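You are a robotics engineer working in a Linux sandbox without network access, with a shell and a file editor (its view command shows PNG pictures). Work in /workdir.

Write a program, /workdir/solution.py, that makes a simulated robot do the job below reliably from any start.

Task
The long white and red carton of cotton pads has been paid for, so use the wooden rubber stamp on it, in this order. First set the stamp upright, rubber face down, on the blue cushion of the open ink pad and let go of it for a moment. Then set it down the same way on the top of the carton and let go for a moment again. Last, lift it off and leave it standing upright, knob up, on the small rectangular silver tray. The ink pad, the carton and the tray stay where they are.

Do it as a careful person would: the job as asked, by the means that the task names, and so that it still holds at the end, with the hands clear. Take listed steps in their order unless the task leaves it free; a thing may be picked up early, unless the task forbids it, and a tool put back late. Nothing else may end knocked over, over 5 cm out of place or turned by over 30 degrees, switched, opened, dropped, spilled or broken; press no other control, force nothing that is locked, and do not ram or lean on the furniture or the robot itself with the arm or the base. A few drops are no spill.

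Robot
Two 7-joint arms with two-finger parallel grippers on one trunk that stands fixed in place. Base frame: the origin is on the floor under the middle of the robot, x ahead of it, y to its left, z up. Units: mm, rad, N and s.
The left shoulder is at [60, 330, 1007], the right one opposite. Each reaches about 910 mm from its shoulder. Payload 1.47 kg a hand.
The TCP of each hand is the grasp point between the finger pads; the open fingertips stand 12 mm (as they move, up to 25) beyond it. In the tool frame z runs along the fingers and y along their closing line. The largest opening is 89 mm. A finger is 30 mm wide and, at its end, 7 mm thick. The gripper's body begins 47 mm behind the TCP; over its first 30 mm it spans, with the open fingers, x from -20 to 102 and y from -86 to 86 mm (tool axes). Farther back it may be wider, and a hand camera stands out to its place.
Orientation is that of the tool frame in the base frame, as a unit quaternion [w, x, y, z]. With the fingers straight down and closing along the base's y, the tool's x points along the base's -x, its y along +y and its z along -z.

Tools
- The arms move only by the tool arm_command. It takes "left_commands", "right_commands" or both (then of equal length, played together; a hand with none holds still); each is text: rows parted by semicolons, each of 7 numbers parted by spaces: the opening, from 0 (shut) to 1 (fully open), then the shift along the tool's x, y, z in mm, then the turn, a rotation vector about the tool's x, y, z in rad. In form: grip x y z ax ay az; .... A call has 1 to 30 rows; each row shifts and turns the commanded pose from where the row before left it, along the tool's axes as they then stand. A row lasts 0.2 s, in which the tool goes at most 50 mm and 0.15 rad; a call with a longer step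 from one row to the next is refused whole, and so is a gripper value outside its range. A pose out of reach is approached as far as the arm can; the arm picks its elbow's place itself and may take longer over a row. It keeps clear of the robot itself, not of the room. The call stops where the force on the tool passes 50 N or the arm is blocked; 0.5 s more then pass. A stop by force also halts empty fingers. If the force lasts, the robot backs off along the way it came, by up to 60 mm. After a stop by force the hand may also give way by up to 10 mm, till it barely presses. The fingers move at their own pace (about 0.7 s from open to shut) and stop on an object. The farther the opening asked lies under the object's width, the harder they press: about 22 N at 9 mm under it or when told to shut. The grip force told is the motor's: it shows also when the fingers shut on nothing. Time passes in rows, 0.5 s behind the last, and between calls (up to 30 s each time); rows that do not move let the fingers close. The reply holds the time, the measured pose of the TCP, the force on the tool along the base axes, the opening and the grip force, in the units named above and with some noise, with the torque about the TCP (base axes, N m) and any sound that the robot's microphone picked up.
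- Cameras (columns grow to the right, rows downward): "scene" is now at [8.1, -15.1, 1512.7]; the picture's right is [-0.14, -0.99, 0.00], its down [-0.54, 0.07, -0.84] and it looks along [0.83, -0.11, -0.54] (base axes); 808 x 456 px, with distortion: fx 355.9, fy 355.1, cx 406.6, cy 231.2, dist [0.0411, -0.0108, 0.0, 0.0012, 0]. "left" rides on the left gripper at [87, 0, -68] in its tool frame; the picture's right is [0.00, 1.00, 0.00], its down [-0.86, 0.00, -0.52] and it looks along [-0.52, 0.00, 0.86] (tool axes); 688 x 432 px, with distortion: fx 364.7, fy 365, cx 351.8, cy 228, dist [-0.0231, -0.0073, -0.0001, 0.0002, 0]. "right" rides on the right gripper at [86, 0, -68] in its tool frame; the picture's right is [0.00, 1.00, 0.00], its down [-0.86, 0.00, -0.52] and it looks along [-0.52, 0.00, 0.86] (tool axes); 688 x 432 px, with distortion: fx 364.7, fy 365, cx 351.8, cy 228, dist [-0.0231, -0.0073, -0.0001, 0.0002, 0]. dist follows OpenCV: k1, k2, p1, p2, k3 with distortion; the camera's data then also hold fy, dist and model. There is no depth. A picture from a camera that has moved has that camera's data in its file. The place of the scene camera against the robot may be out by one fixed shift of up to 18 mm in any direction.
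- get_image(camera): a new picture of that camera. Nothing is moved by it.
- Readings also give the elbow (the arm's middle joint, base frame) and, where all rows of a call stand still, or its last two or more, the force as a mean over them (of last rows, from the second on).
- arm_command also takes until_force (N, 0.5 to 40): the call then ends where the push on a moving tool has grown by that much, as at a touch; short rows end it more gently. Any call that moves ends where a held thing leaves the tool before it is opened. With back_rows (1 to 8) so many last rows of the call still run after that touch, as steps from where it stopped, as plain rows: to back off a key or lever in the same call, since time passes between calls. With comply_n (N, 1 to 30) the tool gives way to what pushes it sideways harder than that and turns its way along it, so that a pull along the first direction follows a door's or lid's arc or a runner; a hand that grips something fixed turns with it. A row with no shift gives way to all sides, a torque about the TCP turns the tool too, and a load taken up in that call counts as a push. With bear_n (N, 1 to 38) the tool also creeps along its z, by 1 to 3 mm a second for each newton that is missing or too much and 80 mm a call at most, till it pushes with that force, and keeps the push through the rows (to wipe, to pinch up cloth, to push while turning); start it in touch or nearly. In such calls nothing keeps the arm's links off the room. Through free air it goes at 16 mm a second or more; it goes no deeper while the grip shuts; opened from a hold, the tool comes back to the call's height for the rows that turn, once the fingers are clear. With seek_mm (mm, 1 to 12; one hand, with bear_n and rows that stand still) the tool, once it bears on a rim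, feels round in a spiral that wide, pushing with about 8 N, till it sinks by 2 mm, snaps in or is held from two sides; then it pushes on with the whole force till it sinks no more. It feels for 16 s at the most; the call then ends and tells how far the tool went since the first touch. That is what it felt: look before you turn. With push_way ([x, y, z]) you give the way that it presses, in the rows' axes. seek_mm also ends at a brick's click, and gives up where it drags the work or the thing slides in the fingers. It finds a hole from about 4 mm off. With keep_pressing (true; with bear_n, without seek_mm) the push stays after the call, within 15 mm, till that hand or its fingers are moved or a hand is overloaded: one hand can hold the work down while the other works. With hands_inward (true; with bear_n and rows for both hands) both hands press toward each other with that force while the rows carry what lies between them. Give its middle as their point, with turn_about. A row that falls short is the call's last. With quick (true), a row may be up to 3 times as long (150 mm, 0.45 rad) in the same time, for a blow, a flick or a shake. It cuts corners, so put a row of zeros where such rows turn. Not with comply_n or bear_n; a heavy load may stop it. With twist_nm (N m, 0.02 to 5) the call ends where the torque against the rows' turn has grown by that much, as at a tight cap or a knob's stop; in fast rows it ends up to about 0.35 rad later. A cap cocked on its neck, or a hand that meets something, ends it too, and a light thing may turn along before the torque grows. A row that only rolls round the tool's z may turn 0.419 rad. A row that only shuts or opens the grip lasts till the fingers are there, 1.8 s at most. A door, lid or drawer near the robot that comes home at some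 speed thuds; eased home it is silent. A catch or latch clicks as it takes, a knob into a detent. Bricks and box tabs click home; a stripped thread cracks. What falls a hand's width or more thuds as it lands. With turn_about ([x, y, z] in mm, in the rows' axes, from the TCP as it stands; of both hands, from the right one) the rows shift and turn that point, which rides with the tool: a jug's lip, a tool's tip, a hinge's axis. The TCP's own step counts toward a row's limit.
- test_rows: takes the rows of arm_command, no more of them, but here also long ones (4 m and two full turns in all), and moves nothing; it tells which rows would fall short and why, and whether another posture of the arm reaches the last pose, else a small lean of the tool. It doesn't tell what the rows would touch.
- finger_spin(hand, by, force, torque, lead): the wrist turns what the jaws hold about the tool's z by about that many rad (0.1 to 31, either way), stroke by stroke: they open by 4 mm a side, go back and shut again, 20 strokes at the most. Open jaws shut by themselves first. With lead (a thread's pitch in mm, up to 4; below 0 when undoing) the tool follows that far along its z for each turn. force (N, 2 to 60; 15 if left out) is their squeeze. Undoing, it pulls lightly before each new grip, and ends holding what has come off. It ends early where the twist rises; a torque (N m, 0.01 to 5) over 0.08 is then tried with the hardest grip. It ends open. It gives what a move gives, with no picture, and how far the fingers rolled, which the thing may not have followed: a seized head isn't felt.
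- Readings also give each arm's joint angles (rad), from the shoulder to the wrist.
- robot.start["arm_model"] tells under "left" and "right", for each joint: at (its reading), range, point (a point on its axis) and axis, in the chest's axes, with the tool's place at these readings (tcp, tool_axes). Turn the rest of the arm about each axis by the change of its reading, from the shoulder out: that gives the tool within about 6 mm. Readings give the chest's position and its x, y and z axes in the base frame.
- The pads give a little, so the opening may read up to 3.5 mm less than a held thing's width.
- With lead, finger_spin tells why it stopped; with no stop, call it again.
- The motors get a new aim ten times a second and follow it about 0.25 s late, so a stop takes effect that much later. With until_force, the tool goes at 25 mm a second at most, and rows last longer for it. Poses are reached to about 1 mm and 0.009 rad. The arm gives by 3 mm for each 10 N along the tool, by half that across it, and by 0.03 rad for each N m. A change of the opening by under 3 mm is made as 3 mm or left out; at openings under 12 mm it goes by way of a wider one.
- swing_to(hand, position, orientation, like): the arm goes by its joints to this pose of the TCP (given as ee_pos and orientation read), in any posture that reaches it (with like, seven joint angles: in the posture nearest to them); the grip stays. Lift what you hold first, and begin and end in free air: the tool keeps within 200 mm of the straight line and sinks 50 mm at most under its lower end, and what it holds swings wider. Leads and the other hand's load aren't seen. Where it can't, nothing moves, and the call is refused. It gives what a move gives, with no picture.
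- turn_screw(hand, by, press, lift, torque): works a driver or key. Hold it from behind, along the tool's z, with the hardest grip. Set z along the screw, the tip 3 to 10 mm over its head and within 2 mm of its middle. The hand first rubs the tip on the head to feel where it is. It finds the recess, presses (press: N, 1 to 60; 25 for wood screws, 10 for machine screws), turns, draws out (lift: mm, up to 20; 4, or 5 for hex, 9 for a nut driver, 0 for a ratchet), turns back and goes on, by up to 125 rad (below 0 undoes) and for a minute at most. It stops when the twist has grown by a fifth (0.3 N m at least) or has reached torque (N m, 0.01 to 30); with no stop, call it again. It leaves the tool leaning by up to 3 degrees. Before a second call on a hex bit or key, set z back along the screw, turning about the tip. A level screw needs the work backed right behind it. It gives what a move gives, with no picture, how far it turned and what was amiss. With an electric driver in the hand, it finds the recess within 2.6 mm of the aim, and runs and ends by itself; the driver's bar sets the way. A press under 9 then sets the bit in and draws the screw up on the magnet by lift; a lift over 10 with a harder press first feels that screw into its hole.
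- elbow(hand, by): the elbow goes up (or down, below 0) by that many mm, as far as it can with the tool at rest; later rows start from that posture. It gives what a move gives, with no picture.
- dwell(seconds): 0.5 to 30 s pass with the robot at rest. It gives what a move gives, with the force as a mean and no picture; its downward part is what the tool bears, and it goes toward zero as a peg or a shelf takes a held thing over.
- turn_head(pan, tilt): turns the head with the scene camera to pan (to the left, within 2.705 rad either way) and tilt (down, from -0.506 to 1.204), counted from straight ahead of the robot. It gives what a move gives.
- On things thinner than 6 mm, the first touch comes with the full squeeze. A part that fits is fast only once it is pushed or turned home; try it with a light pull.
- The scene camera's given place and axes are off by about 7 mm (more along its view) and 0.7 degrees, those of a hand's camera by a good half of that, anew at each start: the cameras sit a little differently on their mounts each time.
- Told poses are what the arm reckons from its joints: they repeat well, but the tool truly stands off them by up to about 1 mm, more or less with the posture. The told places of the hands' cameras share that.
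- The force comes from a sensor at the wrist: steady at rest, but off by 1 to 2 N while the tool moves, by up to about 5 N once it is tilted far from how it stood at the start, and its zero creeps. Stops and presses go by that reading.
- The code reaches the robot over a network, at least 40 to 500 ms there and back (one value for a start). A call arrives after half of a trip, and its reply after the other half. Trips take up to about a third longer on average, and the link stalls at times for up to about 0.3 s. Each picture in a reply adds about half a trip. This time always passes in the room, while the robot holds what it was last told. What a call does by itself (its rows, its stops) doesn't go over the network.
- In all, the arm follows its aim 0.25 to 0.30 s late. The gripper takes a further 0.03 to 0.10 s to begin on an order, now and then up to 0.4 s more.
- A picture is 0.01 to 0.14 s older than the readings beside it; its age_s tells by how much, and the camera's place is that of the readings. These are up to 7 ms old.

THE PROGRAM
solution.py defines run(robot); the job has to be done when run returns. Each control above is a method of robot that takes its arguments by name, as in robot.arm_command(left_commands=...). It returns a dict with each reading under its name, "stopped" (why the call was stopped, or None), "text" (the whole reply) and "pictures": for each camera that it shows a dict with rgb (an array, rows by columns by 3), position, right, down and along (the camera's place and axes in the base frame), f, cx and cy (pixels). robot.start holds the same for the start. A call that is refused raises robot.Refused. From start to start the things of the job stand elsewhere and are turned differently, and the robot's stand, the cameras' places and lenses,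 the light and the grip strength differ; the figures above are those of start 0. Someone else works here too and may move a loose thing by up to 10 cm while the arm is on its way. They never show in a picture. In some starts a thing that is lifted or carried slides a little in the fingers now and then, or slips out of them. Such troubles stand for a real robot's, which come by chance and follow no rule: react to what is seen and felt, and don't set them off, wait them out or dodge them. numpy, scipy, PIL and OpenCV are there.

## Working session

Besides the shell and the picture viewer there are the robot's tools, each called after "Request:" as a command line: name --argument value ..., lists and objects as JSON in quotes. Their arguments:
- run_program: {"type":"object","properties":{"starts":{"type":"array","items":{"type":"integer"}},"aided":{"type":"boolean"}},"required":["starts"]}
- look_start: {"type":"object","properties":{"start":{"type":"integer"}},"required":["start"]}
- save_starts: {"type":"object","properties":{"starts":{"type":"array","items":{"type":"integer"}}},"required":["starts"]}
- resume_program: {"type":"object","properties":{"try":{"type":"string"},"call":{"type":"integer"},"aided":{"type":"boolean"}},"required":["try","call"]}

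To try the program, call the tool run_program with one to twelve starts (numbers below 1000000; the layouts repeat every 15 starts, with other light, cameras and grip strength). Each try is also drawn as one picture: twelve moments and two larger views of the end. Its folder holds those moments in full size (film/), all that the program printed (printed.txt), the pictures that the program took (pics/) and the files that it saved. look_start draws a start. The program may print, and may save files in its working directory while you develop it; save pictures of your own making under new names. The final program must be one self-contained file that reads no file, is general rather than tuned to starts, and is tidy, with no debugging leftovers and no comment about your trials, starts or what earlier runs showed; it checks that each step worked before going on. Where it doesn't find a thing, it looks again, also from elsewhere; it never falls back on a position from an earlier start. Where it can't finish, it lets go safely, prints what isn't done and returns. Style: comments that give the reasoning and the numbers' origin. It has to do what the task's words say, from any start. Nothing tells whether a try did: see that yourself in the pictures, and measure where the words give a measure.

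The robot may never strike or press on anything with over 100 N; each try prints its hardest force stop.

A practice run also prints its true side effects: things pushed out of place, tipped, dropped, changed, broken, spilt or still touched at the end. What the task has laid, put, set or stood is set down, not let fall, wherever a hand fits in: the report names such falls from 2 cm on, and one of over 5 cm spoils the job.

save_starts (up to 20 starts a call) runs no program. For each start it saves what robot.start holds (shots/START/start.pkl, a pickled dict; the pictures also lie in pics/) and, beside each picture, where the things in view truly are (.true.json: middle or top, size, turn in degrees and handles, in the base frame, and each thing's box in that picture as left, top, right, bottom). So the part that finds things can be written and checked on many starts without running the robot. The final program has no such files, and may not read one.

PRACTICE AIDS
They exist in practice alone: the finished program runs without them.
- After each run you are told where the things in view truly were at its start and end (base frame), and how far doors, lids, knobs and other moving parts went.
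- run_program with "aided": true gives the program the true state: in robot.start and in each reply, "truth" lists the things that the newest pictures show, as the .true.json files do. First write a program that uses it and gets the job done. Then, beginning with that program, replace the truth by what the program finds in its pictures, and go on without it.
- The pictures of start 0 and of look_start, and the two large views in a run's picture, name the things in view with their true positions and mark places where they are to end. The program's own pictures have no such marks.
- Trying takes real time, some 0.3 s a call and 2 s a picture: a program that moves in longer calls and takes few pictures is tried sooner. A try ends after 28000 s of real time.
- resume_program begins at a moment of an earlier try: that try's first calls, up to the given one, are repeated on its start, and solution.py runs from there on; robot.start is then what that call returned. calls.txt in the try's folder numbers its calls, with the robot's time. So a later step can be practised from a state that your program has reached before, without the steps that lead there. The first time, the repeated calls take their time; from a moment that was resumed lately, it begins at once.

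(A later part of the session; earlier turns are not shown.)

```bash
cd /workdir; ls; wc -l src/*.py; cat runs/010_start4/log.txt | head -150
```

```text
dev
pics
runs
shots
solution.py
src
start0
  105 src/a_head.py
  413 src/b_vision.py
  183 src/c_arm.py
  204 src/d_plan.py
  377 src/e_job.py
 1282 total
     3.5 l swing1  p=[539.9, 380.8, 1150.1] h-0 t31 F=[0.3, 0.1, 0.1] w=88.8 g=0.2 q=[-0.06, -0.38, -0.06, 2.1, 0.06, 0.88, -0.14] 
   pic 3 stand_on [('rubber', [662.0, -235.0, 839.0], -167.0, 0), ('ink pa', [702.0, 91.0, 814.0], 79.0, None), ('cotton', [674.0, -477.0, 831.0], -113.0, 0), ('silver', [714.0, 245.0, 804.0], 19.0, None)]
     7.2 r swing1  p=[539.7, -380.1, 1149.9] h-0 t31 F=[0.0, -0.3, 0.2] w=88.8 g=0.0 q=[-0.08, -0.38, -0.04, 2.1, 0.06, 0.88, -0.15] 
   pic 4 stand_on [('rubber', [662.0, -235.0, 839.0], -167.0, 0), ('ink pa', [702.0, 91.0, 814.0], 79.0, None), ('cotton', [674.0, -477.0, 831.0], -113.0, 0), ('silver', [714.0, 245.0, 804.0], 19.0, None)]
     8.9 l swing1  p=[660.6, 169.8, 1149.6] h-0 t31 F=[0.0, 0.1, 0.1] w=88.8 g=0.1 q=[0.26, 0.11, 0.05, 1.59, -0.2, 0.94, 0.39] 
   pic 5 stand_on [('rubber', [662.0, -235.0, 839.0], -167.0, 0), ('ink pa', [702.0, 91.0, 814.0], 79.0, None), ('cotton', [674.0, -477.0, 831.0], -113.0, 0), ('silver', [714.0, 245.0, 804.0], 19.0, None)]
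    10.6 r swing1  p=[660.3, -168.9, 1149.8] h0 t31 F=[-0.4, 0.1, 0.3] w=88.8 g=0.2 q=[0.18, 0.11, 0.13, 1.59, -0.22, 0.94, 0.4] 
   pic 6 stand_on [('rubber', [662.0, -235.0, 839.0], -167.0, 0), ('ink pa', [702.0, 91.0, 814.0], 79.0, None), ('cotton', [674.0, -477.0, 831.0], -113.0, 0), ('silver', [714.0, 245.0, 804.0], 19.0, None)]
     mount_shift [1.0, -0.2, 0.5] 0.2s
     mount_shift [1.9, -2.4, -1.2] 0.2s
     table_height 805.9072673201197 1.0s
     find_place ('pad', 4, ([702.5, 95.0, 813.4], 'yaw', 79.1, 'lean', 0.0), 1.05) 1.6s
     find_place ('carton', 4, ([673.8, -476.1, 863.2], 'yaw', -113.4, 'lean', 0.0), 1.07) 1.2s
     find_place ('tray', 4, ([713.8, 249.3, 801.8], 'yaw', 18.9, 'lean', 0.0), 1.04) 1.8s
     find_stamp (4, ([663.0, -234.2, 865.9], 'yaw', 13.0, 'lean', 0.0), 0.53) 3.3s
     table_front (591.0327868062607, np.float64(799.4735484099641)) 0.0s
    22.1 l swing1  p=[449.7, 420.3, 1150.7] h0 t15 F=[0.1, 0.1, 0.6] w=88.8 g=0.1 q=[-0.22, -0.45, -0.03, 2.02, 0.05, 1.31, -0.26] 
  TAKE right cost 1.3 tilt 30/30 roll -19/11 goal ([702.5, 95.0, 875.5], 'yaw', 67.7, 'lean', 0.0)
    23.8 r swing1  p=[588.8, -221.7, 1019.1] h-10 t30 F=[0.0, -0.1, 0.3] w=88.8 g=0.1 q=[0.15, -0.1, 0.1, 2.18, -0.36, 0.6, 0.68] 
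   pic 7 take [('rubber', [662.0, -235.0, 839.0], -167.0, 0), ('ink pa', [702.0, 91.0, 814.0], 79.0, None), ('cotton', [674.0, -477.0, 831.0], -113.0, 0), ('silver', [714.0, 245.0, 804.0], 19.0, None)]
     find_stamp (1, ([663.0, -235.0, 861.5], 'yaw', 12.5, 'lean', 0.0), 0.51) 1.1s
     accept ([663.0, -235.0, 861.5], 'yaw', 12.5, 'lean', 0.0) 0.51 0.51
    26.7 r arm_c4  p=[628.8, -227.0, 916.4] h-11 t30 F=[0.2, -0.1, 0.4] w=62.0 g=0.1 q=[0.13, 0.17, 0.06, 2.17, -0.56, 0.36, 0.86] 
   pic 8 take [('rubber', [662.0, -235.0, 839.0], -167.0, 0), ('ink pa', [702.0, 91.0, 814.0], 79.0, None), ('cotton', [674.0, -477.0, 831.0], -113.0, 0), ('silver', [714.0, 245.0, 804.0], 19.0, None)]
     accept ([662.6, -235.2, 862.9], 'yaw', 12.4, 'lean', 0.0) 0.52 0.46
    28.8 r arm_c3  p=[635.3, -230.8, 904.5] h-11 t30 F=[-0.2, 0.0, 0.3] w=48.0 g=0.0 q=[0.13, 0.21, 0.05, 2.15, -0.58, 0.34, 0.87] 
    31.8 r arm_c12 ['until_force'] p=[662.3, -235.3, 856.6] h-11 t30 F=[-0.3, -0.3, 0.3] w=48.0 g=0.1 q=[0.16, 0.38, -0.01, 2.06, -0.68, 0.26, 0.95] 
    33.1 r arm_c1  p=[662.1, -235.3, 856.7] h-11 t30 F=[-0.2, -0.2, 0.5] w=30.8 g=25.7 q=[0.16, 0.38, -0.01, 2.06, -0.68, 0.26, 0.95] 
    34.4 r arm_c3  p=[661.8, -235.9, 889.4] h-11 t30 F=[-0.4, -0.2, -0.2] w=30.8 g=25.7 q=[0.12, 0.31, 0.04, 2.06, -0.6, 0.33, 0.86] 
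     can_follow 15 True
    38.2 r arm_c15  p=[703.1, 95.0, 906.4] h44 t30 F=[-0.2, -0.3, 0.0] w=30.8 g=26.5 q=[0.22, 0.86, 0.51, 1.26, -0.43, 0.6, -0.01] 
   pic 9 deliver [('rubber', [704.0, 94.0, 877.0], -108.0, 5), ('ink pa', [702.0, 91.0, 814.0], 79.0, None), ('cotton', [674.0, -477.0, 831.0], -113.0, 0), ('silver', [714.0, 245.0, 804.0], 19.0, None)]
     refit pad True 0.81 [0.6, -3.2, 0.0] [703.1, 91.8, 813.5]
    39.4 r arm_c1 ['until_force'] p=[702.6, 91.7, 902.7] h45 t30 F=[-0.4, 0.0, -0.2] w=30.8 g=25.7 q=[0.21, 0.86, 0.52, 1.26, -0.42, 0.61, -0.04] 
    43.2 r arm_c28 ['until_force'] p=[702.8, 91.1, 883.5] h45 t30 F=[-0.2, -0.3, 0.9] w=30.8 g=26.2 q=[0.21, 0.88, 0.51, 1.28, -0.42, 0.57, -0.03] ["stopped in row 16 (right hand): the force on the tool changed by as much as was asked; the commanded pose now lies on the row's line, as far along as the tool got"]
    45.5 r arm_c8 ['bear_n'] p=[702.8, 91.4, 883.2] h45 t30 F=[-1.0, -0.7, 4.4] w=30.8 g=26.1 q=[0.21, 0.88, 0.51, 1.28, -0.42, 0.56, -0.03] 
    47.0 r arm_c1  p=[702.8, 91.2, 883.2] h45 t30 F=[-0.4, 0.1, 0.1] w=62.5 g=0.0 q=[0.21, 0.88, 0.51, 1.29, -0.42, 0.56, -0.03] 
    49.1 r dwell1  p=[702.8, 91.2, 883.3] h45 t30 F=[-0.3, 0.0, 0.2] w=62.5 g=0.0 q=[0.21, 0.88, 0.51, 1.29, -0.42, 0.56, -0.03] 
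    50.7 r arm_c4  p=[677.5, 65.9, 940.0] h45 t30 F=[-0.5, -0.1, 0.1] w=62.5 g=0.1 q=[0.12, 0.69, 0.57, 1.46, -0.37, 0.59, -0.04] 
   pic 10 check_standing [('rubber', [706.0, 89.0, 853.0], -107.0, 0), ('ink pa', [702.0, 92.0, 814.0], 79.0, None), ('cotton', [674.0, -477.0, 831.0], -113.0, 0), ('silver', [714.0, 245.0, 804.0], 19.0, None)]
    52.7 r arm_c5  p=[649.6, 36.9, 1019.4] h45 t30 F=[-0.6, -0.3, -0.2] w=62.5 g=0.0 q=[-0.01, 0.48, 0.67, 1.56, -0.25, 0.68, -0.12] 
   pic 11 check_standing [('rubber', [706.0, 89.0, 853.0], -107.0, 0), ('ink pa', [702.0, 92.0, 814.0], 79.0, None), ('cotton', [674.0, -477.0, 831.0], -113.0, 0), ('silver', [714.0, 245.0, 804.0], 19.0, None)]
     refit pad True 0.8 [3.4, -0.4, 0.0] [706.5, 91.5, 813.5]
     find_stamp (2, ([707.2, 89.3, 876.5], 'yaw', 72.6, 'lean', 0.0), 0.48) 1.9s
     accept ([707.2, 89.3, 876.5], 'yaw', 72.6, 'lean', 0.0) 0.48 0.49
The stamp stands on the ink pad.
  TAKE right cost 1.3 tilt 30/30 roll -13/27 goal ([673.8, -476.1, 923.5], 'yaw', 66.6, 'lean', 0.0)
    56.7 r swing1  p=[637.0, 63.4, 1019.6] h20 t30 F=[-0.2, -0.4, 0.2] w=62.5 g=0.0 q=[0.61, 0.42, 0.02, 1.54, -0.23, 0.7, 0.42] 
   pic 12 take [('rubber', [706.0, 89.0, 853.0], -107.0, 0), ('ink pa', [702.0, 92.0, 814.0], 79.0, None), ('cotton', [674.0, -477.0, 831.0], -113.0, 0), ('silver', [714.0, 245.0, 804.0], 19.0, None)]
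     find_stamp (1, ([707.1, 89.4, 876.8], 'yaw', 72.8, 'lean', 0.0), 0.55) 0.9s
     accept ([707.1, 89.4, 876.8], 'yaw', 72.8, 'lean', 0.0) 0.55 0.55
    59.3 r arm_c4  p=[673.9, 77.9, 933.0] h20 t30 F=[-0.3, -0.1, 0.9] w=62.5 g=0.1 q=[0.6, 0.63, 0.0, 1.45, -0.25, 0.56, 0.44] 
   pic 13 take [('rubber', [706.0, 89.0, 853.0], -107.0, 0), ('ink pa', [702.0, 92.0, 814.0], 79.0, None), ('cotton', [674.0, -477.0, 831.0], -113.0, 0), ('silver', [714.0, 245.0, 804.0], 19.0, None)]
     accept ([706.9, 89.1, 877.8], 'yaw', 72.5, 'lean', 0.0) 0.51 0.4
    61.4 r arm_c4  p=[681.4, 79.8, 918.1] h20 t30 F=[-0.2, -0.3, 0.1] w=48.5 g=0.0 q=[0.6, 0.68, 0.01, 1.42, -0.25, 0.56, 0.43] 
    64.2 r arm_c11 ['until_force'] p=[707.3, 88.7, 870.9] h20 t30 F=[0.0, -0.2, 0.3] w=48.5 g=0.1 q=[0.59, 0.84, 0.0, 1.29, -0.24, 0.52, 0.42] 
    65.5 r arm_c1  p=[707.3, 88.5, 871.0] h20 t30 F=[0.0, -0.3, 0.4] w=30.5 g=26.3 q=[0.59, 0.84, 0.0, 1.29, -0.24, 0.52, 0.42] 
    66.8 r arm_c3  p=[707.0, 89.0, 905.2] h20 t30 F=[-0.1, 0.0, 0.1] w=30.5 g=26.4 q=[0.58, 0.79, 0.02, 1.26, -0.23, 0.58, 0.4] 
     can_follow 20 True
    71.7 r arm_c27  p=[720.7, -341.5, 949.9] h16 t30 F=[-0.1, 0.4, 0.2] w=0.0 g=21.6 q=[-0.29, 0.37, 0.27, 1.82, 0.15, 0.48, -0.45] ['stopped in row 21 (right hand): the held thing left the tool; the commanded pose is now the measured one']
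The stamp has slipped out of the right hand.
    73.1 r arm_c1  p=[720.9, -341.5, 949.9] h16 t30 F=[-0.5, -0.3, 0.1] w=62.0 g=0.1 q=[-0.28, 0.37, 0.26, 1.82, 0.15, 0.48, -0.45] 
    74.6 r arm_c4  p=[677.7, -353.8, 1027.7] h16 t30 F=[-0.1, -0.2, 0.2] w=62.5 g=0.0 q=[-0.34, 0.15, 0.28, 1.88, 0.22, 0.64, -0.5] 
    75.8 r swing1  p=[650.3, -412.1, 1039.1] h0 t31 F=[-0.1, -0.3, 0.1] w=62.0 g=0.1 q=[-0.36, 0.04, 0.2, 2.0, 0.13, 0.58, -0.24] 
   pic 14 search_nearby [('rubber', [650.0, -205.0, 822.0], 134.0, 108), ('ink pa', [702.0, 91.0, 814.0], 79.0, None), ('cotton', [674.0, -477.0, 831.0], -113.0, 0), ('silver', [714.0, 245.0, 804.0], 19.0, None)]
    78.3 r swing1  p=[650.7, -272.3, 1039.3] h0 t31 F=[-0.3, -0.4, 0.5] w=62.0 g=0.0 q=[-0.19, 0.03, 0.3, 2.01, -0.12, 0.57, 0.2] 
   pic 15 search_nearby [('rubber', [650.0, -205.0, 822.0], 134.0, 108), ('ink pa', [702.0, 91.0, 814.0], 79.0, None), ('cotton', [674.0, -477.0, 831.0], -113.0, 0), ('silver', [714.0, 245.0, 804.0], 19.0, None)]
     find_stamp (2, ([636.5, -189.0, 818.6], 'yaw', -45.6, 'lean', 107.8), 0.49) 2.4s
  TAKE right cost 11.4 tilt 28/80 roll 121/81 goal ([673.8, -476.1, 923.5], 'yaw', 66.6, 'lean', 0.0)
    84.6 r swing1  p=[585.6, -137.2, 1019.5] h134 t28 F=[0.0, -0.4, 0.0] w=62.0 g=0.0 q=[0.34, 0.17, 0.2, 1.77, -0.56, 1.14, -1.58] 
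   pic 16 take [('rubber', [650.0, -205.0, 822.0], 134.0, 108), ('ink pa', [702.0, 91.0, 814.0], 79.0, None), ('cotton', [674.0, -477.0, 831.0], -113.0, 0), ('silver', [714.0, 245.0, 804.0], 19.0, None)]
     find_stamp (1, ([638.1, -194.0, 810.4], 'yaw', -45.5, 'lean', 107.8), 0.69) 0.8s
     accept ([638.1, -194.0, 810.4], 'yaw', -45.5, 'lean', 107.8) 0.69 0.69
    87.6 r arm_c5  p=[613.1, -169.0, 886.6] h134 t28 F=[-0.1, -0.2, 0.8] w=62.0 g=0.0 q=[0.29, 0.35, 0.14, 1.91, -0.7, 0.84, -1.46] 
   pic 17 take [('rubber', [650.0, -205.0, 822.0], 134.0, 108), ('ink pa', [702.0, 91.0, 814.0], 79.0, None), ('cotton', [674.0, -477.0, 831.0], -113.0, 0), ('silver', [714.0, 245.0, 804.0], 19.0, None)]
     accept ([635.0, -191.0, 816.1], 'yaw', -45.6, 'lean', 107.8) 0.71 0.67
    89.2 r arm_c2  p=[615.6, -171.4, 880.7] h134 t28 F=[0.1, -0.3, 0.3] w=48.0 g=0.1 q=[0.29, 0.36, 0.13, 1.91, -0.71, 0.83, -1.46] 
    92.3 r arm_c12 ['until_force'] p=[632.8, -188.5, 831.2] h134 t28 F=[-0.2, -0.4, 0.5] w=48.0 g=0.0 q=[0.27, 0.47, 0.09, 1.9, -0.79, 0.72, -1.4] 
    93.6 r arm_c1  p=[632.7, -188.5, 831.2] h134 t28 F=[-0.1, -0.4, 0.4] w=31.2 g=26.1 q=[0.28, 0.47, 0.09, 1.9, -0.79, 0.72, -1.4] 
    95.5 r arm_c6  p=[632.2, -188.8, 891.6] h134 t28 F=[-0.1, -0.3, -0.2] w=31.2 g=25.5 q=[0.26, 0.37, 0.13, 1.87, -0.7, 0.83, -1.51] 
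     can_follow 12 True
     can_follow 23 True
   102.5 r arm_c30  p=[672.3, -484.0, 960.3] h68 t75 F=[-0.5, 0.1, -0.2] w=31.2 g=25.9 q=[-0.89, 0.83, 0.41, 1.34, 0.98, 1.47, -2.09] 
   104.2 r arm_c1  p=[669.0, -489.9, 956.2] h67 t80 F=[-0.4, -0.3, -0.1] w=31.2 g=26.0 q=[-0.92, 0.86, 0.43, 1.35, 1.03, 1.5, -2.13] 
   pic 18 deliver [('rubber', [675.0, -475.0, 935.0], -113.0, 1), ('ink pa', [702.0, 91.0, 814.0], 79.0, None), ('cotton', [674.0, -477.0, 831.0], -113.0, 0), ('silver', [714.0, 245.0, 804.0], 19.0, None)]
     refit carton False 0.09 [21.0, -0.8, 0.0] [694.7, -476.9, 861.5]
   105.3 r arm_c1  p=[669.1, -489.8, 956.1] h67 t80 F=[-0.5, -0.3, -0.3] w=31.2 g=25.8 q=[-0.92, 0.86, 0.43, 1.35, 1.03, 1.49, -2.13] 
     can_follow 5 True
   107.5 r arm_c7  p=[643.7, -614.9, 1016.3] h67 t80 F=[-0.4, -0.2, 0.2] w=31.2 g=26.0 q=[-0.98, 1.14, 0.42, 0.71, 0.94, 1.82, -1.85] 
   pic 19 look_again [('rubber', [649.0, -601.0, 995.0], -113.0, 0), ('ink pa', [702.0, 91.0, 814.0], 79.0, None), ('cotton', [674.0, -477.0, 831.0], -113.0, 0), ('silver', [714.0, 245.0, 804.0], 19.0, None)]
     find_place ('carton', 1, ([671.9, -475.6, 861.5], 'yaw', -114.3, 'lean', 0.0), 0.37) 0.1s
   108.7 r arm_c1  p=[643.8, -614.8, 1016.4] h67 t80 F=[-0.1, -0.1, 0.0] w=31.2 g=26.2 q=[-0.98, 1.13, 0.41, 0.71, 0.94, 1.82, -1.85] 
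     can_follow 6 True
   111.0 r arm_c8  p=[744.8, -491.7, 1016.7] h67 t80 F=[-0.4, -0.2, -0.2] w=31.2 g=25.9 q=[-0.77, 1.08, 0.46, 0.83, 0.98, 1.54, -1.84] 
   pic 20 look_again [('rubber', [751.0, -477.0, 995.0], -109.0, 1), ('ink pa', [702.0, 91.0, 814.0], 79.0, None), ('cotton', [674.0, -477.0, 831.0], -113.0, 0), ('silver', [714.0, 245.0, 804.0], 19.0, None)]
     find_place ('carton', 1, None, 0.0) 0.0s
   112.2 r arm_c1  p=[745.0, -490.1, 1016.2] h67 t80 F=[-0.4, -0.1, -0.3] w=31.2 g=25.8 q=[-0.77, 1.08, 0.46, 0.83, 0.98, 1.54, -1.84] 
     can_follow 5 True
   114.7 r arm_c8  p=[643.2, -390.1, 1016.2] h66 t80 F=[-0.1, -0.1, 0.1] w=31.2 g=25.5 q=[-0.93, 0.52, 0.51, 1.75, 1.18, 1.38, -2.17] 
   pic 21 look_again [('rubber', [649.0, -376.0, 995.0], -110.0, 2), ('ink pa', [702.0, 91.0, 814.0], 79.0, None), ('cotton', [674.0, -477.0, 831.0], -113.0, 0), ('silver', [714.0, 245.0, 804.0], 19.0, None)]
     find_place ('carton', 1, None, 0.0) 0.0s
Lost sight of the carton.
   115.9 r arm_c1  p=[643.5, -390.2, 1016.1] h66 t80 F=[-0.3, -0.1, -0.1] w=31.2 g=26.0 q=[-0.93, 0.52, 0.51, 1.75, 1.18, 1.38, -2.17] 
     can_follow 20 True
   121.5 r arm_c24  p=[631.7, -189.1, 867.4] h135 t28 F=[0.1, -0.6, -0.1] w=31.2 g=26.1 q=[0.2, 0.4, 0.18, 1.9, -0.76, 0.78, -1.46] 
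   122.4 r arm_c1 ['until_force'] p=[632.4, -187.4, 864.7] h134 t28 F=[-0.2, -0.2, 0.1] w=31.2 g=25.7 q=[0.21, 0.42, 0.18, 1.88, -0.77, 0.8, -1.44] 
   128.0 r arm_c28 ['until_force'] p=[633.4, -188.3, 830.4] h135 t28 F=[0.2, -0.1, 1.2] w=30.8 g=26.0 q=[0.22, 0.48, 0.16, 1.89, -0.82, 0.73, -1.39] ["stopped in row 25 (right hand): the force on the tool changed by as much as was asked; the commanded pose now lies on the row's line, as far along as the tool got"]
   130.3 r arm_c8 ['bear_n'] p=[633.8, -188.1, 830.3] h135 t28 F=[-0.8, -0.6, 4.0] w=30.8 g=26.1 q=[0.22, 0.48, 0.16, 1.89, -0.82, 0.73, -1.38] 
   131.6 r arm_c1  p=[632.6, -188.6, 827.6] h135 t28 F=[-0.1, -0.2, 0.5] w=62.5 g=0.2 q=[0.22, 0.48, 0.16, 1.9, -0.83, 0.73, -1.38] 
   133.7 r dwell1  p=[632.6, -188.7, 827.6] h135 t28 F=[-0.1, -0.4, 0.5] w=62.5 g=0.0 q=[0.22, 0.48, 0.16, 1.9, -0.83, 0.73, -1.38] 
   136.0 r arm_c8  p=[604.0, -158.4, 1018.8] h135 t28 F=[-0.2, -0.3, 0.2] w=62.5 g=0.0 q=[0.23, 0.19, 0.26, 1.75, -0.58, 1.12, -1.63] 
   137.5 l swing1  p=[540.2, 380.0, 1150.1] h0 t31 F=[-0.2, 0.2, -0.1] w=88.8 g=0.0 q=[-0.1, -0.37, -0.02, 2.09, 0.07, 0.89, -0.15] 
   pic 22 stand_on [('rubber', [650.0, -205.0, 822.0], 134.0, 109), ('ink pa', [702.0, 91.0, 814.0], 79.0, None), ('cotton', [674.0, -477.0, 831.0], -113.0, 0), ('silver', [714.0, 245.0, 804.0], 19.0, None)]
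   140.2 r swing1  p=[540.1, -380.1, 1149.7] h-0 t31 F=[-0.1, -0.2, 0.3] w=62.5 g=0.1 q=[-0.1, -0.38, -0.03, 2.1, 0.07, 0.88, -0.15] 
   pic 23 stand_on [('rubber', [650.0, -205.0, 822.0], 134.0, 109), ('ink pa', [702.0, 91.0, 814.0], 79.0, None), ('cotton', [674.0, -477.0, 831.0], -113.0, 0), ('silver', [714.0, 245.0, 804.0], 19.0, None)]
   142.0 l swing1  p=[660.3, 169.3, 1149.9] h0 t31 F=[0.1, 0.3, -0.3] w=88.8 g=0.2 q=[0.2, 0.11, 0.12, 1.59, -0.22, 0.94, 0.4] 
   pic 24 stand_on [('rubber', [650.0, -205.0, 822.0], 134.0, 109), ('ink pa', [702.0, 91.0, 814.0], 79.0, None), ('cotton', [674.0, -477.0, 831.0], -113.0, 0), ('silver', [714.0, 245.0, 804.0], 19.0, None)]
   144.6 r swing1  p=[659.3, -171.6, 1150.3] h0 t31 F=[-0.2, 0.0, 0.6] w=62.5 g=0.1 q=[0.18, 0.11, 0.14, 1.59, -0.21, 0.94, 0.39] 
   pic 25 stand_on [('rubber', [650.0, -205.0, 822.0], 134.0, 109), ('ink pa', [702.0, 91.0, 814.0], 79.0, None), ('cotton', [674.0, -477.0, 831.0], -113.0, 0), ('silver', [714.0, 245.0, 804.0], 19.0, None)]
     find_place ('carton', 4, ([673.9, -475.8, 863.9], 'yaw', -113.4, 'lean', 0.0), 1.06) 2.1s
   148.6 l swing1  p=[449.2, 420.6, 1149.8] h0 t15 F=[0.0, 0.3, 0.2] w=88.8 g=0.1 q=[-0.23, -0.45, -0.03, 2.03, 0.06, 1.3, -0.26] 
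  TAKE right cost 12.4 tilt 28/80 roll 111/84 goal ([673.9, -475.8, 923.5], 'yaw', 66.6, 'lean', 0.0)
   152.3 r swing1  p=[594.3, -131.5, 1019.3] h124 t28 F=[-0.2, -0.2, 0.3] w=62.5 g=0.1 q=[0.34, 0.28, 0.23, 1.62, -0.58, 1.29, -1.43] 
   pic 26 take [('rubber', [650.0, -205.0, 822.0], 134.0, 109), ('ink pa', [702.0, 91.0, 814.0], 79.0, None), ('cotton', [674.0, -477.0, 831.0], -113.0, 0), ('silver', [714.0, 245.0, 804.0], 19.0, None)]
     find_stamp (1, ([639.2, -194.9, 809.2], 'yaw', -46.2, 'lean', 107.8), 0.67) 0.9s
     accept ([639.2, -194.9, 809.2], 'yaw', -46.2, 'lean', 107.8) 0.67 0.67
   155.2 r arm_c5  p=[619.2, -165.6, 886.9] h124 t28 F=[0.1, 0.3, 0.5] w=62.5 g=0.2 q=[0.33, 0.42, 0.12, 1.79, -0.66, 0.97, -1.33] 
   pic 27 take [('rubber', [650.0, -205.0, 822.0], 134.0, 109), ('ink pa', [702.0, 91.0, 814.0], 79.0, None), ('cotton', [674.0, -477.0, 831.0], -113.0, 0), ('silver', [714.0, 245.0, 804.0], 19.0, None)]
     accept ([635.8, -189.9, 817.1], 'yaw', -46.4, 'lean', 107.8) 0.69 0.67
   157.0 r arm_c2  p=[620.5, -166.6, 880.3] h124 t28 F=[-0.4, 0.1, 0.5] w=48.5 g=0.1 q=[0.33, 0.43, 0.12, 1.79, -0.67, 0.96, -1.31] 
   159.8 r arm_c11 ['until_force'] p=[634.6, -187.6, 833.0] h123 t28 F=[-0.1, -0.4, 0.4] w=48.5 g=0.1 q=[0.3, 0.52, 0.09, 1.79, -0.71, 0.86, -1.29] 
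   161.2 r arm_c1  p=[634.5, -187.9, 832.9] h123 t28 F=[-0.1, -0.3, 0.5] w=30.8 g=26.1 q=[0.3, 0.52, 0.09, 1.79, -0.71, 0.86, -1.29] 
   163.0 r arm_c6  p=[634.5, -187.5, 893.1] h123 t28 F=[0.0, -0.2, 0.1] w=30.8 g=26.4 q=[0.29, 0.43, 0.12, 1.76, -0.65, 0.97, -1.37] 
   164.9 r arm_c6  p=[633.7, -187.1, 1048.6] h123 t28 F=[0.3, 0.0, -0.1] w=30.8 g=26.1 q=[0.29, 0.3, 0.15, 1.5, -0.54, 1.31, -1.57] 
   167.8 r swing1  p=[667.9, -491.1, 1049.3] h70 t80 F=[-0.2, 0.5, -0.1] w=30.5 g=25.8 q=[-0.68, 0.79, 0.02, 1.16, 1.27, 1.8, -1.83] 
   169.3 r arm_c4  p=[668.2, -490.4, 955.0] h70 t81 F=[-0.3, 0.0, 0.4] w=30.5 g=26.1 q=[-0.67, 0.91, 0.03, 1.19, 1.23, 1.76, -1.99] 
   pic 28 deliver [('rubber', [675.0, -474.0, 933.0], -114.0, 3), ('ink pa', [702.0, 91.0, 814.0], 79.0, None), ('cotton', [674.0, -477.0, 831.0], -113.0, 0), ('silver', [714.0, 245.0, 804.0], 19.0, None)]
     refit carton False 0.11 [-14.6, 17.2, 0.0] [659.3, -458.6, 861.5]
   170.6 r arm_c1  p=[668.0, -490.5, 955.1] h70 t80 F=[-0.3, 0.2, 0.1] w=30.5 g=25.4 q=[-0.67, 0.91, 0.03, 1.19, 1.23, 1.76, -1.99] 
     can_follow 3 True
   172.6 r arm_c6  p=[643.4, -565.5, 1014.8] h70 t81 F=[-0.4, 0.1, 0.0] w=30.5 g=26.0 q=[-0.8, 1.0, 0.04, 0.9, 1.22, 1.93, -1.82] 
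   pic 29 look_again [('rubber', [650.0, -550.0, 993.0], -114.0, 3), ('ink pa', [702.0, 91.0, 814.0], 79.0, None), ('cotton', [674.0, -477.0, 831.0], -113.0, 0), ('silver', [714.0, 245.0, 804.0], 19.0, None)]
     find_place ('carton', 1, None, 0.0) 0.1s
   173.8 r arm_c1  p=[643.6, -565.3, 1014.9] h70 t81 F=[-0.2, 0.1, 0.1] w=30.5 g=25.5 q=[-0.8, 1.0, 0.04, 0.9, 1.22, 1.93, -1.82] 
     can_follow 6 True
   175.8 r arm_c6  p=[642.9, -415.1, 1013.6] h70 t80 F=[-0.4, 0.1, -0.1] w=30.5 g=26.0 q=[-0.6, 0.59, 0.04, 1.57, 1.28, 1.67, -2.01] 
   pic 30 look_again [('rubber', [650.0, -399.0, 992.0], -114.0, 3), ('ink pa', [702.0, 91.0, 814.0], 79.0, None), ('cotton', [674.0, -477.0, 831.0], -113.0, 0), ('silver', [714.0, 245.0, 804.0], 19.0, None)]
     find_place ('carton', 1, None, 0.0) 0.0s
   177.0 r arm_c1  p=[643.3, -415.1, 1013.8] h70 t80 F=[-0.4, 0.0, -0.1] w=30.5 g=25.7 q=[-0.6, 0.59, 0.04, 1.56, 1.28, 1.67, -2.01] 
     can_follow 6 True
```

```bash
cd /workdir; cat src/a_head.py src/c_arm.py
```

```text
"""Ink a rubber stamp, stamp the carton with it and stand it on the tray.

The hand cameras find the things by fitting their outlines and colours. The
stamp goes from place to place held by its knob, and from one hand to the other
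where neither reaches both places. Every step is checked by feel and by sight,
and done again from a new look if it did not work.

Lengths are in mm, angles in rad. Sizes of things were measured in pictures.
"""
from collections import namedtuple

import cv2
import numpy as np
from scipy.spatial.transform import Rotation

UP = np.array([0.0, 0.0, 1.0])
HANDS = ('left', 'right')
RANDOM = np.random.default_rng(0)

# The stamp's own frame has its origin in the middle of the knob, z pointing
# away from the rubber and x along the block.
KNOB = 15.9                              # radius of the knob
FOOT = 62.0                              # from the knob's middle to the rubber face
BLOCK = np.array([30.6, 14.7, 7.0])      # half sizes of the wooden block
BLOCK_AT = np.array([0.0, 0.0, -52.0])   # its middle
NECK = [(-41, 8.5), (-35, 8.0), (-29, 7.6), (-23, 8.1), (-18, 10.0), (-14, 11.5), (-10, 13.1)]  # z, radius

# Half length and half width of the face that the stamp is set on, and the
# height of that face over the table.
FACE = {'pad': (48.0, 29.0, 14.0), 'carton': (122.5, 24.0, 62.0), 'tray': (59.0, 39.0, 4.0)}
# The same for the whole thing. The pad's open lid may lie on either side.
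BODY = {'pad': (55.0, 108.0, 16.0), 'carton': (122.5, 24.0, 62.0), 'tray': (65.0, 45.0, 9.0)}


# ---------------------------------------------------------------- geometry

class Pose(namedtuple('Pose', 'p R')):
    """A place p with the three axes as the columns of R, or an array of such."""

    def __matmul__(self, inner):
        return Pose(self.p + (self.R @ inner.p[..., None])[..., 0], self.R @ inner.R)

    def at(self, index):
        return Pose(self.p[index], self.R[index])

    def inverse(self):
        return Pose(-self.R.T @ self.p, self.R.T)

    def moved(self, shift):
        return Pose(self.p + shift, self.R)

    def points(self, local):
        return self.p + np.asarray(local, float) @ self.R.T

    def local(self, points):
        return (np.asarray(points, float) - self.p) @ self.R


def turn(vector):
    return Rotation.from_rotvec(vector).as_matrix()


def unit(v):
    return v / np.maximum(np.linalg.norm(v, axis=-1, keepdims=True), 1e-9)


def grid(*axes):
    return np.stack(np.meshgrid(*axes, indexing='ij'), -1).reshape(-1, len(axes))


def corners(half):
    return grid((-1, 1), (-1, 1), (-1, 1)) * np.asarray(half, float)


def wrap(angle):
    return (angle + np.pi) % (2 * np.pi) - np.pi


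def angle_between(a, b):
    return float(Rotation.from_matrix(a.R.T @ b.R).magnitude())


def tool_axes(heading, tilt):
    """Fingers down, then tilted towards `heading`, the camera on the upper side."""
    heading, tilt = np.asarray(heading)[..., None], np.asarray(tilt)[..., None]
    return turn(heading * UP) @ turn(tilt * [0.0, -1.0, 0.0]) @ np.diag([1.0, -1.0, -1.0])


def heading_of(tool):
    return np.arctan2(tool.R[..., 0, 1], -tool.R[..., 1, 1])


def tilt_of(tool):
    return np.arccos(np.clip(-tool.R[..., 2, 2], -1, 1))


def upright(stamp):
    """Within 8 degrees, which is twice what a fit may be off."""
    return stamp.R[2, 2] > np.cos(0.14)


def outside(pose, half, points):
    """How far points lie outside a level rectangle (below 0: inside)."""
    over = np.abs(pose.local(points)[..., :2]) - half[:2]
    return np.linalg.norm(np.maximum(over, 0), axis=-1) + np.minimum(over.max(-1), 0)


# -------------------------------------------------------------------- arms

# Openings as shares of the widest, 89 mm: wide to see the stamp between the
# fingers, 8 mm to each side of the knob to get past neighbours, and the full grip.
OPEN, AJAR, SHUT = 0.7, 0.54, 0.0
STAMP_HULL = np.vstack([BLOCK_AT + corners(BLOCK + [0, 0, 3]), corners([KNOB - 2] * 3)])
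# The wrist's last bend lies 247 mm behind the TCP and 76 mm off the tool's axis,
# and gets 649 mm from the shoulder at most (all from the arm's model).
WRIST_BACK, WRIST_ASIDE, WRIST_REACH = 247.0, 76.0, 649.0
LEVEL_TILT = 1.4    # from here on the wrist is turned over, or that bend would hang down to the table


class Setback(Exception):
    """A step did not work. It is done again from a new look."""


class Arm:
    """One arm with its gripper and camera. Both arms share one dict of readings."""

    def __init__(self, robot, side, readings):
        self.robot, self.side, self.readings = robot, side, readings
        self.outward = 1 if side == 'left' else -1
        chest = Pose(np.array(readings['chest position']), np.array(readings['chest axes']).T)
        model = readings['arm_model'][side]
        self.model_joints, self.limits = np.array(model['at']), np.array(model['range'])
        self.pivots, self.axes = chest.points(model['point']), unit(np.array(model['axis']) @ chest.R.T)
        self.model_tool = chest @ Pose(np.array(model['tcp']), np.array(model['tool_axes']).T)
        self.shoulder = self.pivots[0]
        self.opening = 1.0
        self.mount = np.zeros(3)    # the camera's true place against its told one
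        self.load = None            # the held stamp, in the tool's frame

    def reading(self, name):
        return np.array(self.readings[f'{self.side}_{name}'], float)

    @property
    def pose(self):
        return Pose(self.reading('ee_pos'), Rotation.from_quat(np.roll(self.reading('orientation'), -1)).as_matrix())

    def holds(self):
        """Whether something keeps the fingers apart. The neck is 15 mm thick."""
        return self.opening == SHUT and self.reading('grip_width') > 10

    # Where the arm can go

    def bearing(self, tool):
        return np.arctan2(tool.p[..., 1] - self.shoulder[1], tool.p[..., 0] - self.shoulder[0])

    def roll(self, tool):
        """How far the tool's heading is off the line from the shoulder."""
        return wrap(heading_of(tool) - self.bearing(tool))

    def spare_reach(self, tool):
        fingers = tool.R[..., 2]
        wrist = tool.p - WRIST_BACK * fingers - self.shoulder
        across = np.linalg.norm(np.cross(wrist, fingers), axis=-1)
        return WRIST_REACH - np.hypot((wrist * fingers).sum(-1), across - WRIST_ASIDE)

    def within_reach(self, tool):
        """That pose, drawn towards the shoulder at its height as far as need be."""
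        shifts = np.arange(0, 400, 2)[:, None] * unit((self.shoulder - tool.p) * [1, 1, 0])
        return tool.moved(shifts[np.minimum(self.spare_reach(tool.moved(shifts)), 10).argmax()])

    def lowered_nose(self, tool, limit):
        """That pose, tilted back towards 30 degrees as far as `limit` and the reach allow."""
        for dip in np.arange(min(limit, np.arcsin(tool.R[2, 0]) - 0.52), 0, -0.04):
            dipped = Pose(tool.p, tool.R @ turn([0, -dip, 0]))
            if self.spare_reach(dipped) > 50:
                return dipped
        return tool

    def joints_for(self, goal):
        """Joint angles for a pose with the elbow up, by damped least squares; or None."""
        bearing, roll = -self.outward * self.bearing(goal), -self.outward * self.roll(goal)
        joints = np.array([bearing, -0.16, 0, 1.9, 0, 0.87, -roll])
        if tilt_of(goal) > LEVEL_TILT:
            side = np.copysign(1, roll)
            joints = np.array([bearing - 0.2 * side, 0.1, 0.1 * side, 2.5, 2.2 * side, 1.1, -2.6 * side])
        for _ in range(80):
            joints = np.clip(joints, self.limits[:, 0] + 0.05, self.limits[:, 1] - 0.05)
            link, pivots, axes = Pose(np.zeros(3), np.eye(3)), [], []
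            for pivot, axis, R in zip(self.pivots, self.axes, turn(self.axes * (joints - self.model_joints)[:, None])):
                pivots.append(link.points(pivot))
                axes.append(link.R @ axis)
                link = link @ Pose(pivot - R @ pivot, R)
            tool = link @ self.model_tool
            # 300 mm of shift weigh as much as a radian.
            error = np.r_[(goal.p - tool.p) / 300, Rotation.from_matrix(goal.R @ tool.R.T).as_rotvec()]
            if np.linalg.norm(error) < 2e-3:
                return joints
            effect = np.hstack([np.cross(axes, tool.p - pivots) / 300, axes]).T
            change = effect.T @ np.linalg.solve(effect @ effect.T + 2e-3 * np.eye(6), error)
            joints = joints + change * 0.3 / max(np.abs(change).max(), 0.3)
        return None

    # Moves

    def call(self, control, **arguments):
        """Run a control, and notice if it has cost the hand its load."""
        try:
            reply = getattr(self.robot, control)(**arguments)
        except self.robot.Refused as why:
            raise Setback(f'The {self.side} arm refused a move: {why}')
        self.readings.update(reply)
        if self.load is not None and not self.holds():
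            raise Setback(f'The stamp has slipped out of the {self.side} hand.')
        return reply['stopped']

    def as_commands(self, steps):
        rows = (' '.join(f'{value:.4f}' for value in (self.opening, *step)) for step in steps)
        return {f'{self.side}_commands': '; '.join(rows)}

    def steps_along(self, path, pace):
        """Steps of `pace` mm and 0.12 rad at most, each in the tool's axes of its time."""
        steps = []
        for a, b in zip([self.pose, *path], path):
            twist = Rotation.from_matrix(a.R.T @ b.R).as_rotvec()
            count = int(max(np.linalg.norm(b.p - a.p) / pace, np.linalg.norm(twist) / 0.12)) + 1
            steps += [np.r_[(b.p - a.p) @ a.R @ turn(twist * i / count), twist] / count for i in range(count)]
        return steps

    def can_follow(self, path):
        steps = self.steps_along(path, 50.0)
        if len(steps) > 30:     # a test takes 30 rows, but also long ones
            return self.can_follow(path[len(path) % 2 == 0::2])
        return f'{self.side} hand would fall short' not in self.robot.test_rows(**self.as_commands(steps))

    def follow(self, path, pace=30.0, **options):
        """Go through these poses in straight lines; tells why if it was stopped."""
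        steps = self.steps_along(path, pace)
        for first in range(0, len(steps), 30):
            stopped = self.call('arm_command', **self.as_commands(steps[first:first + 30]), **options)
            if stopped:
                return stopped
        return None

    def is_at(self, goal):
        """Poses are reached to about 1 mm and 0.01 rad unless something is amiss."""
        return np.linalg.norm(self.pose.p - goal.p) < 5 and angle_between(self.pose, goal) < 0.06

    def expect(self, goal, stopped):
        if not self.is_at(goal):
            raise Setback(f'The {self.side} hand did not arrive: {stopped or "out of reach"}.')

    def go(self, goal, pace=30.0, **options):
        self.expect(goal, self.follow([goal], pace, **options))

    def swing(self, goal):
        joints = self.joints_for(goal)
        posture = {} if joints is None else {'like': joints.tolist()}
        orientation = np.roll(Rotation.from_matrix(goal.R).as_quat(), 1).tolist()
        self.expect(goal, self.call('swing_to', hand=self.side, position=goal.p.tolist(),
                                    orientation=orientation, **posture))

    def set_jaws(self, opening):
        self.opening, self.load = opening, None
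        self.call('arm_command', **self.as_commands([np.zeros(6)]))

    def bear_down(self, force):
        """Push straight down with this force for a second and a half."""
        self.call('arm_command', **self.as_commands(np.zeros((8, 6))),
                  bear_n=float(force), push_way=(-UP @ self.pose.R).tolist())

    # Sight

    def shot(self):
        return self.robot.get_image(camera=self.side)['pictures'][self.side], self.pose

    def picture(self, shot, tool):
        """That shot, without the fingers and what they hold."""
        picture = Picture(shot, tool.R @ self.mount)
        half, tip = self.reading('grip_width') / 2, fingertip(self.reading('grip_width')) + 1
        finger = [(half - 1.5, tip), (half + 9, tip), (half - 1.5, -25), (half + 20, -25)]
        for side in (-1, 1):
            picture.hide(tool.points([(x, side * y, z) for x in (-17, 17) for y, z in finger]))
        if self.load is not None:
            picture.hide((tool @ self.load).points(1.08 * STAMP_HULL))
        return picture

    def look(self):
        return self.picture(*self.shot())
```

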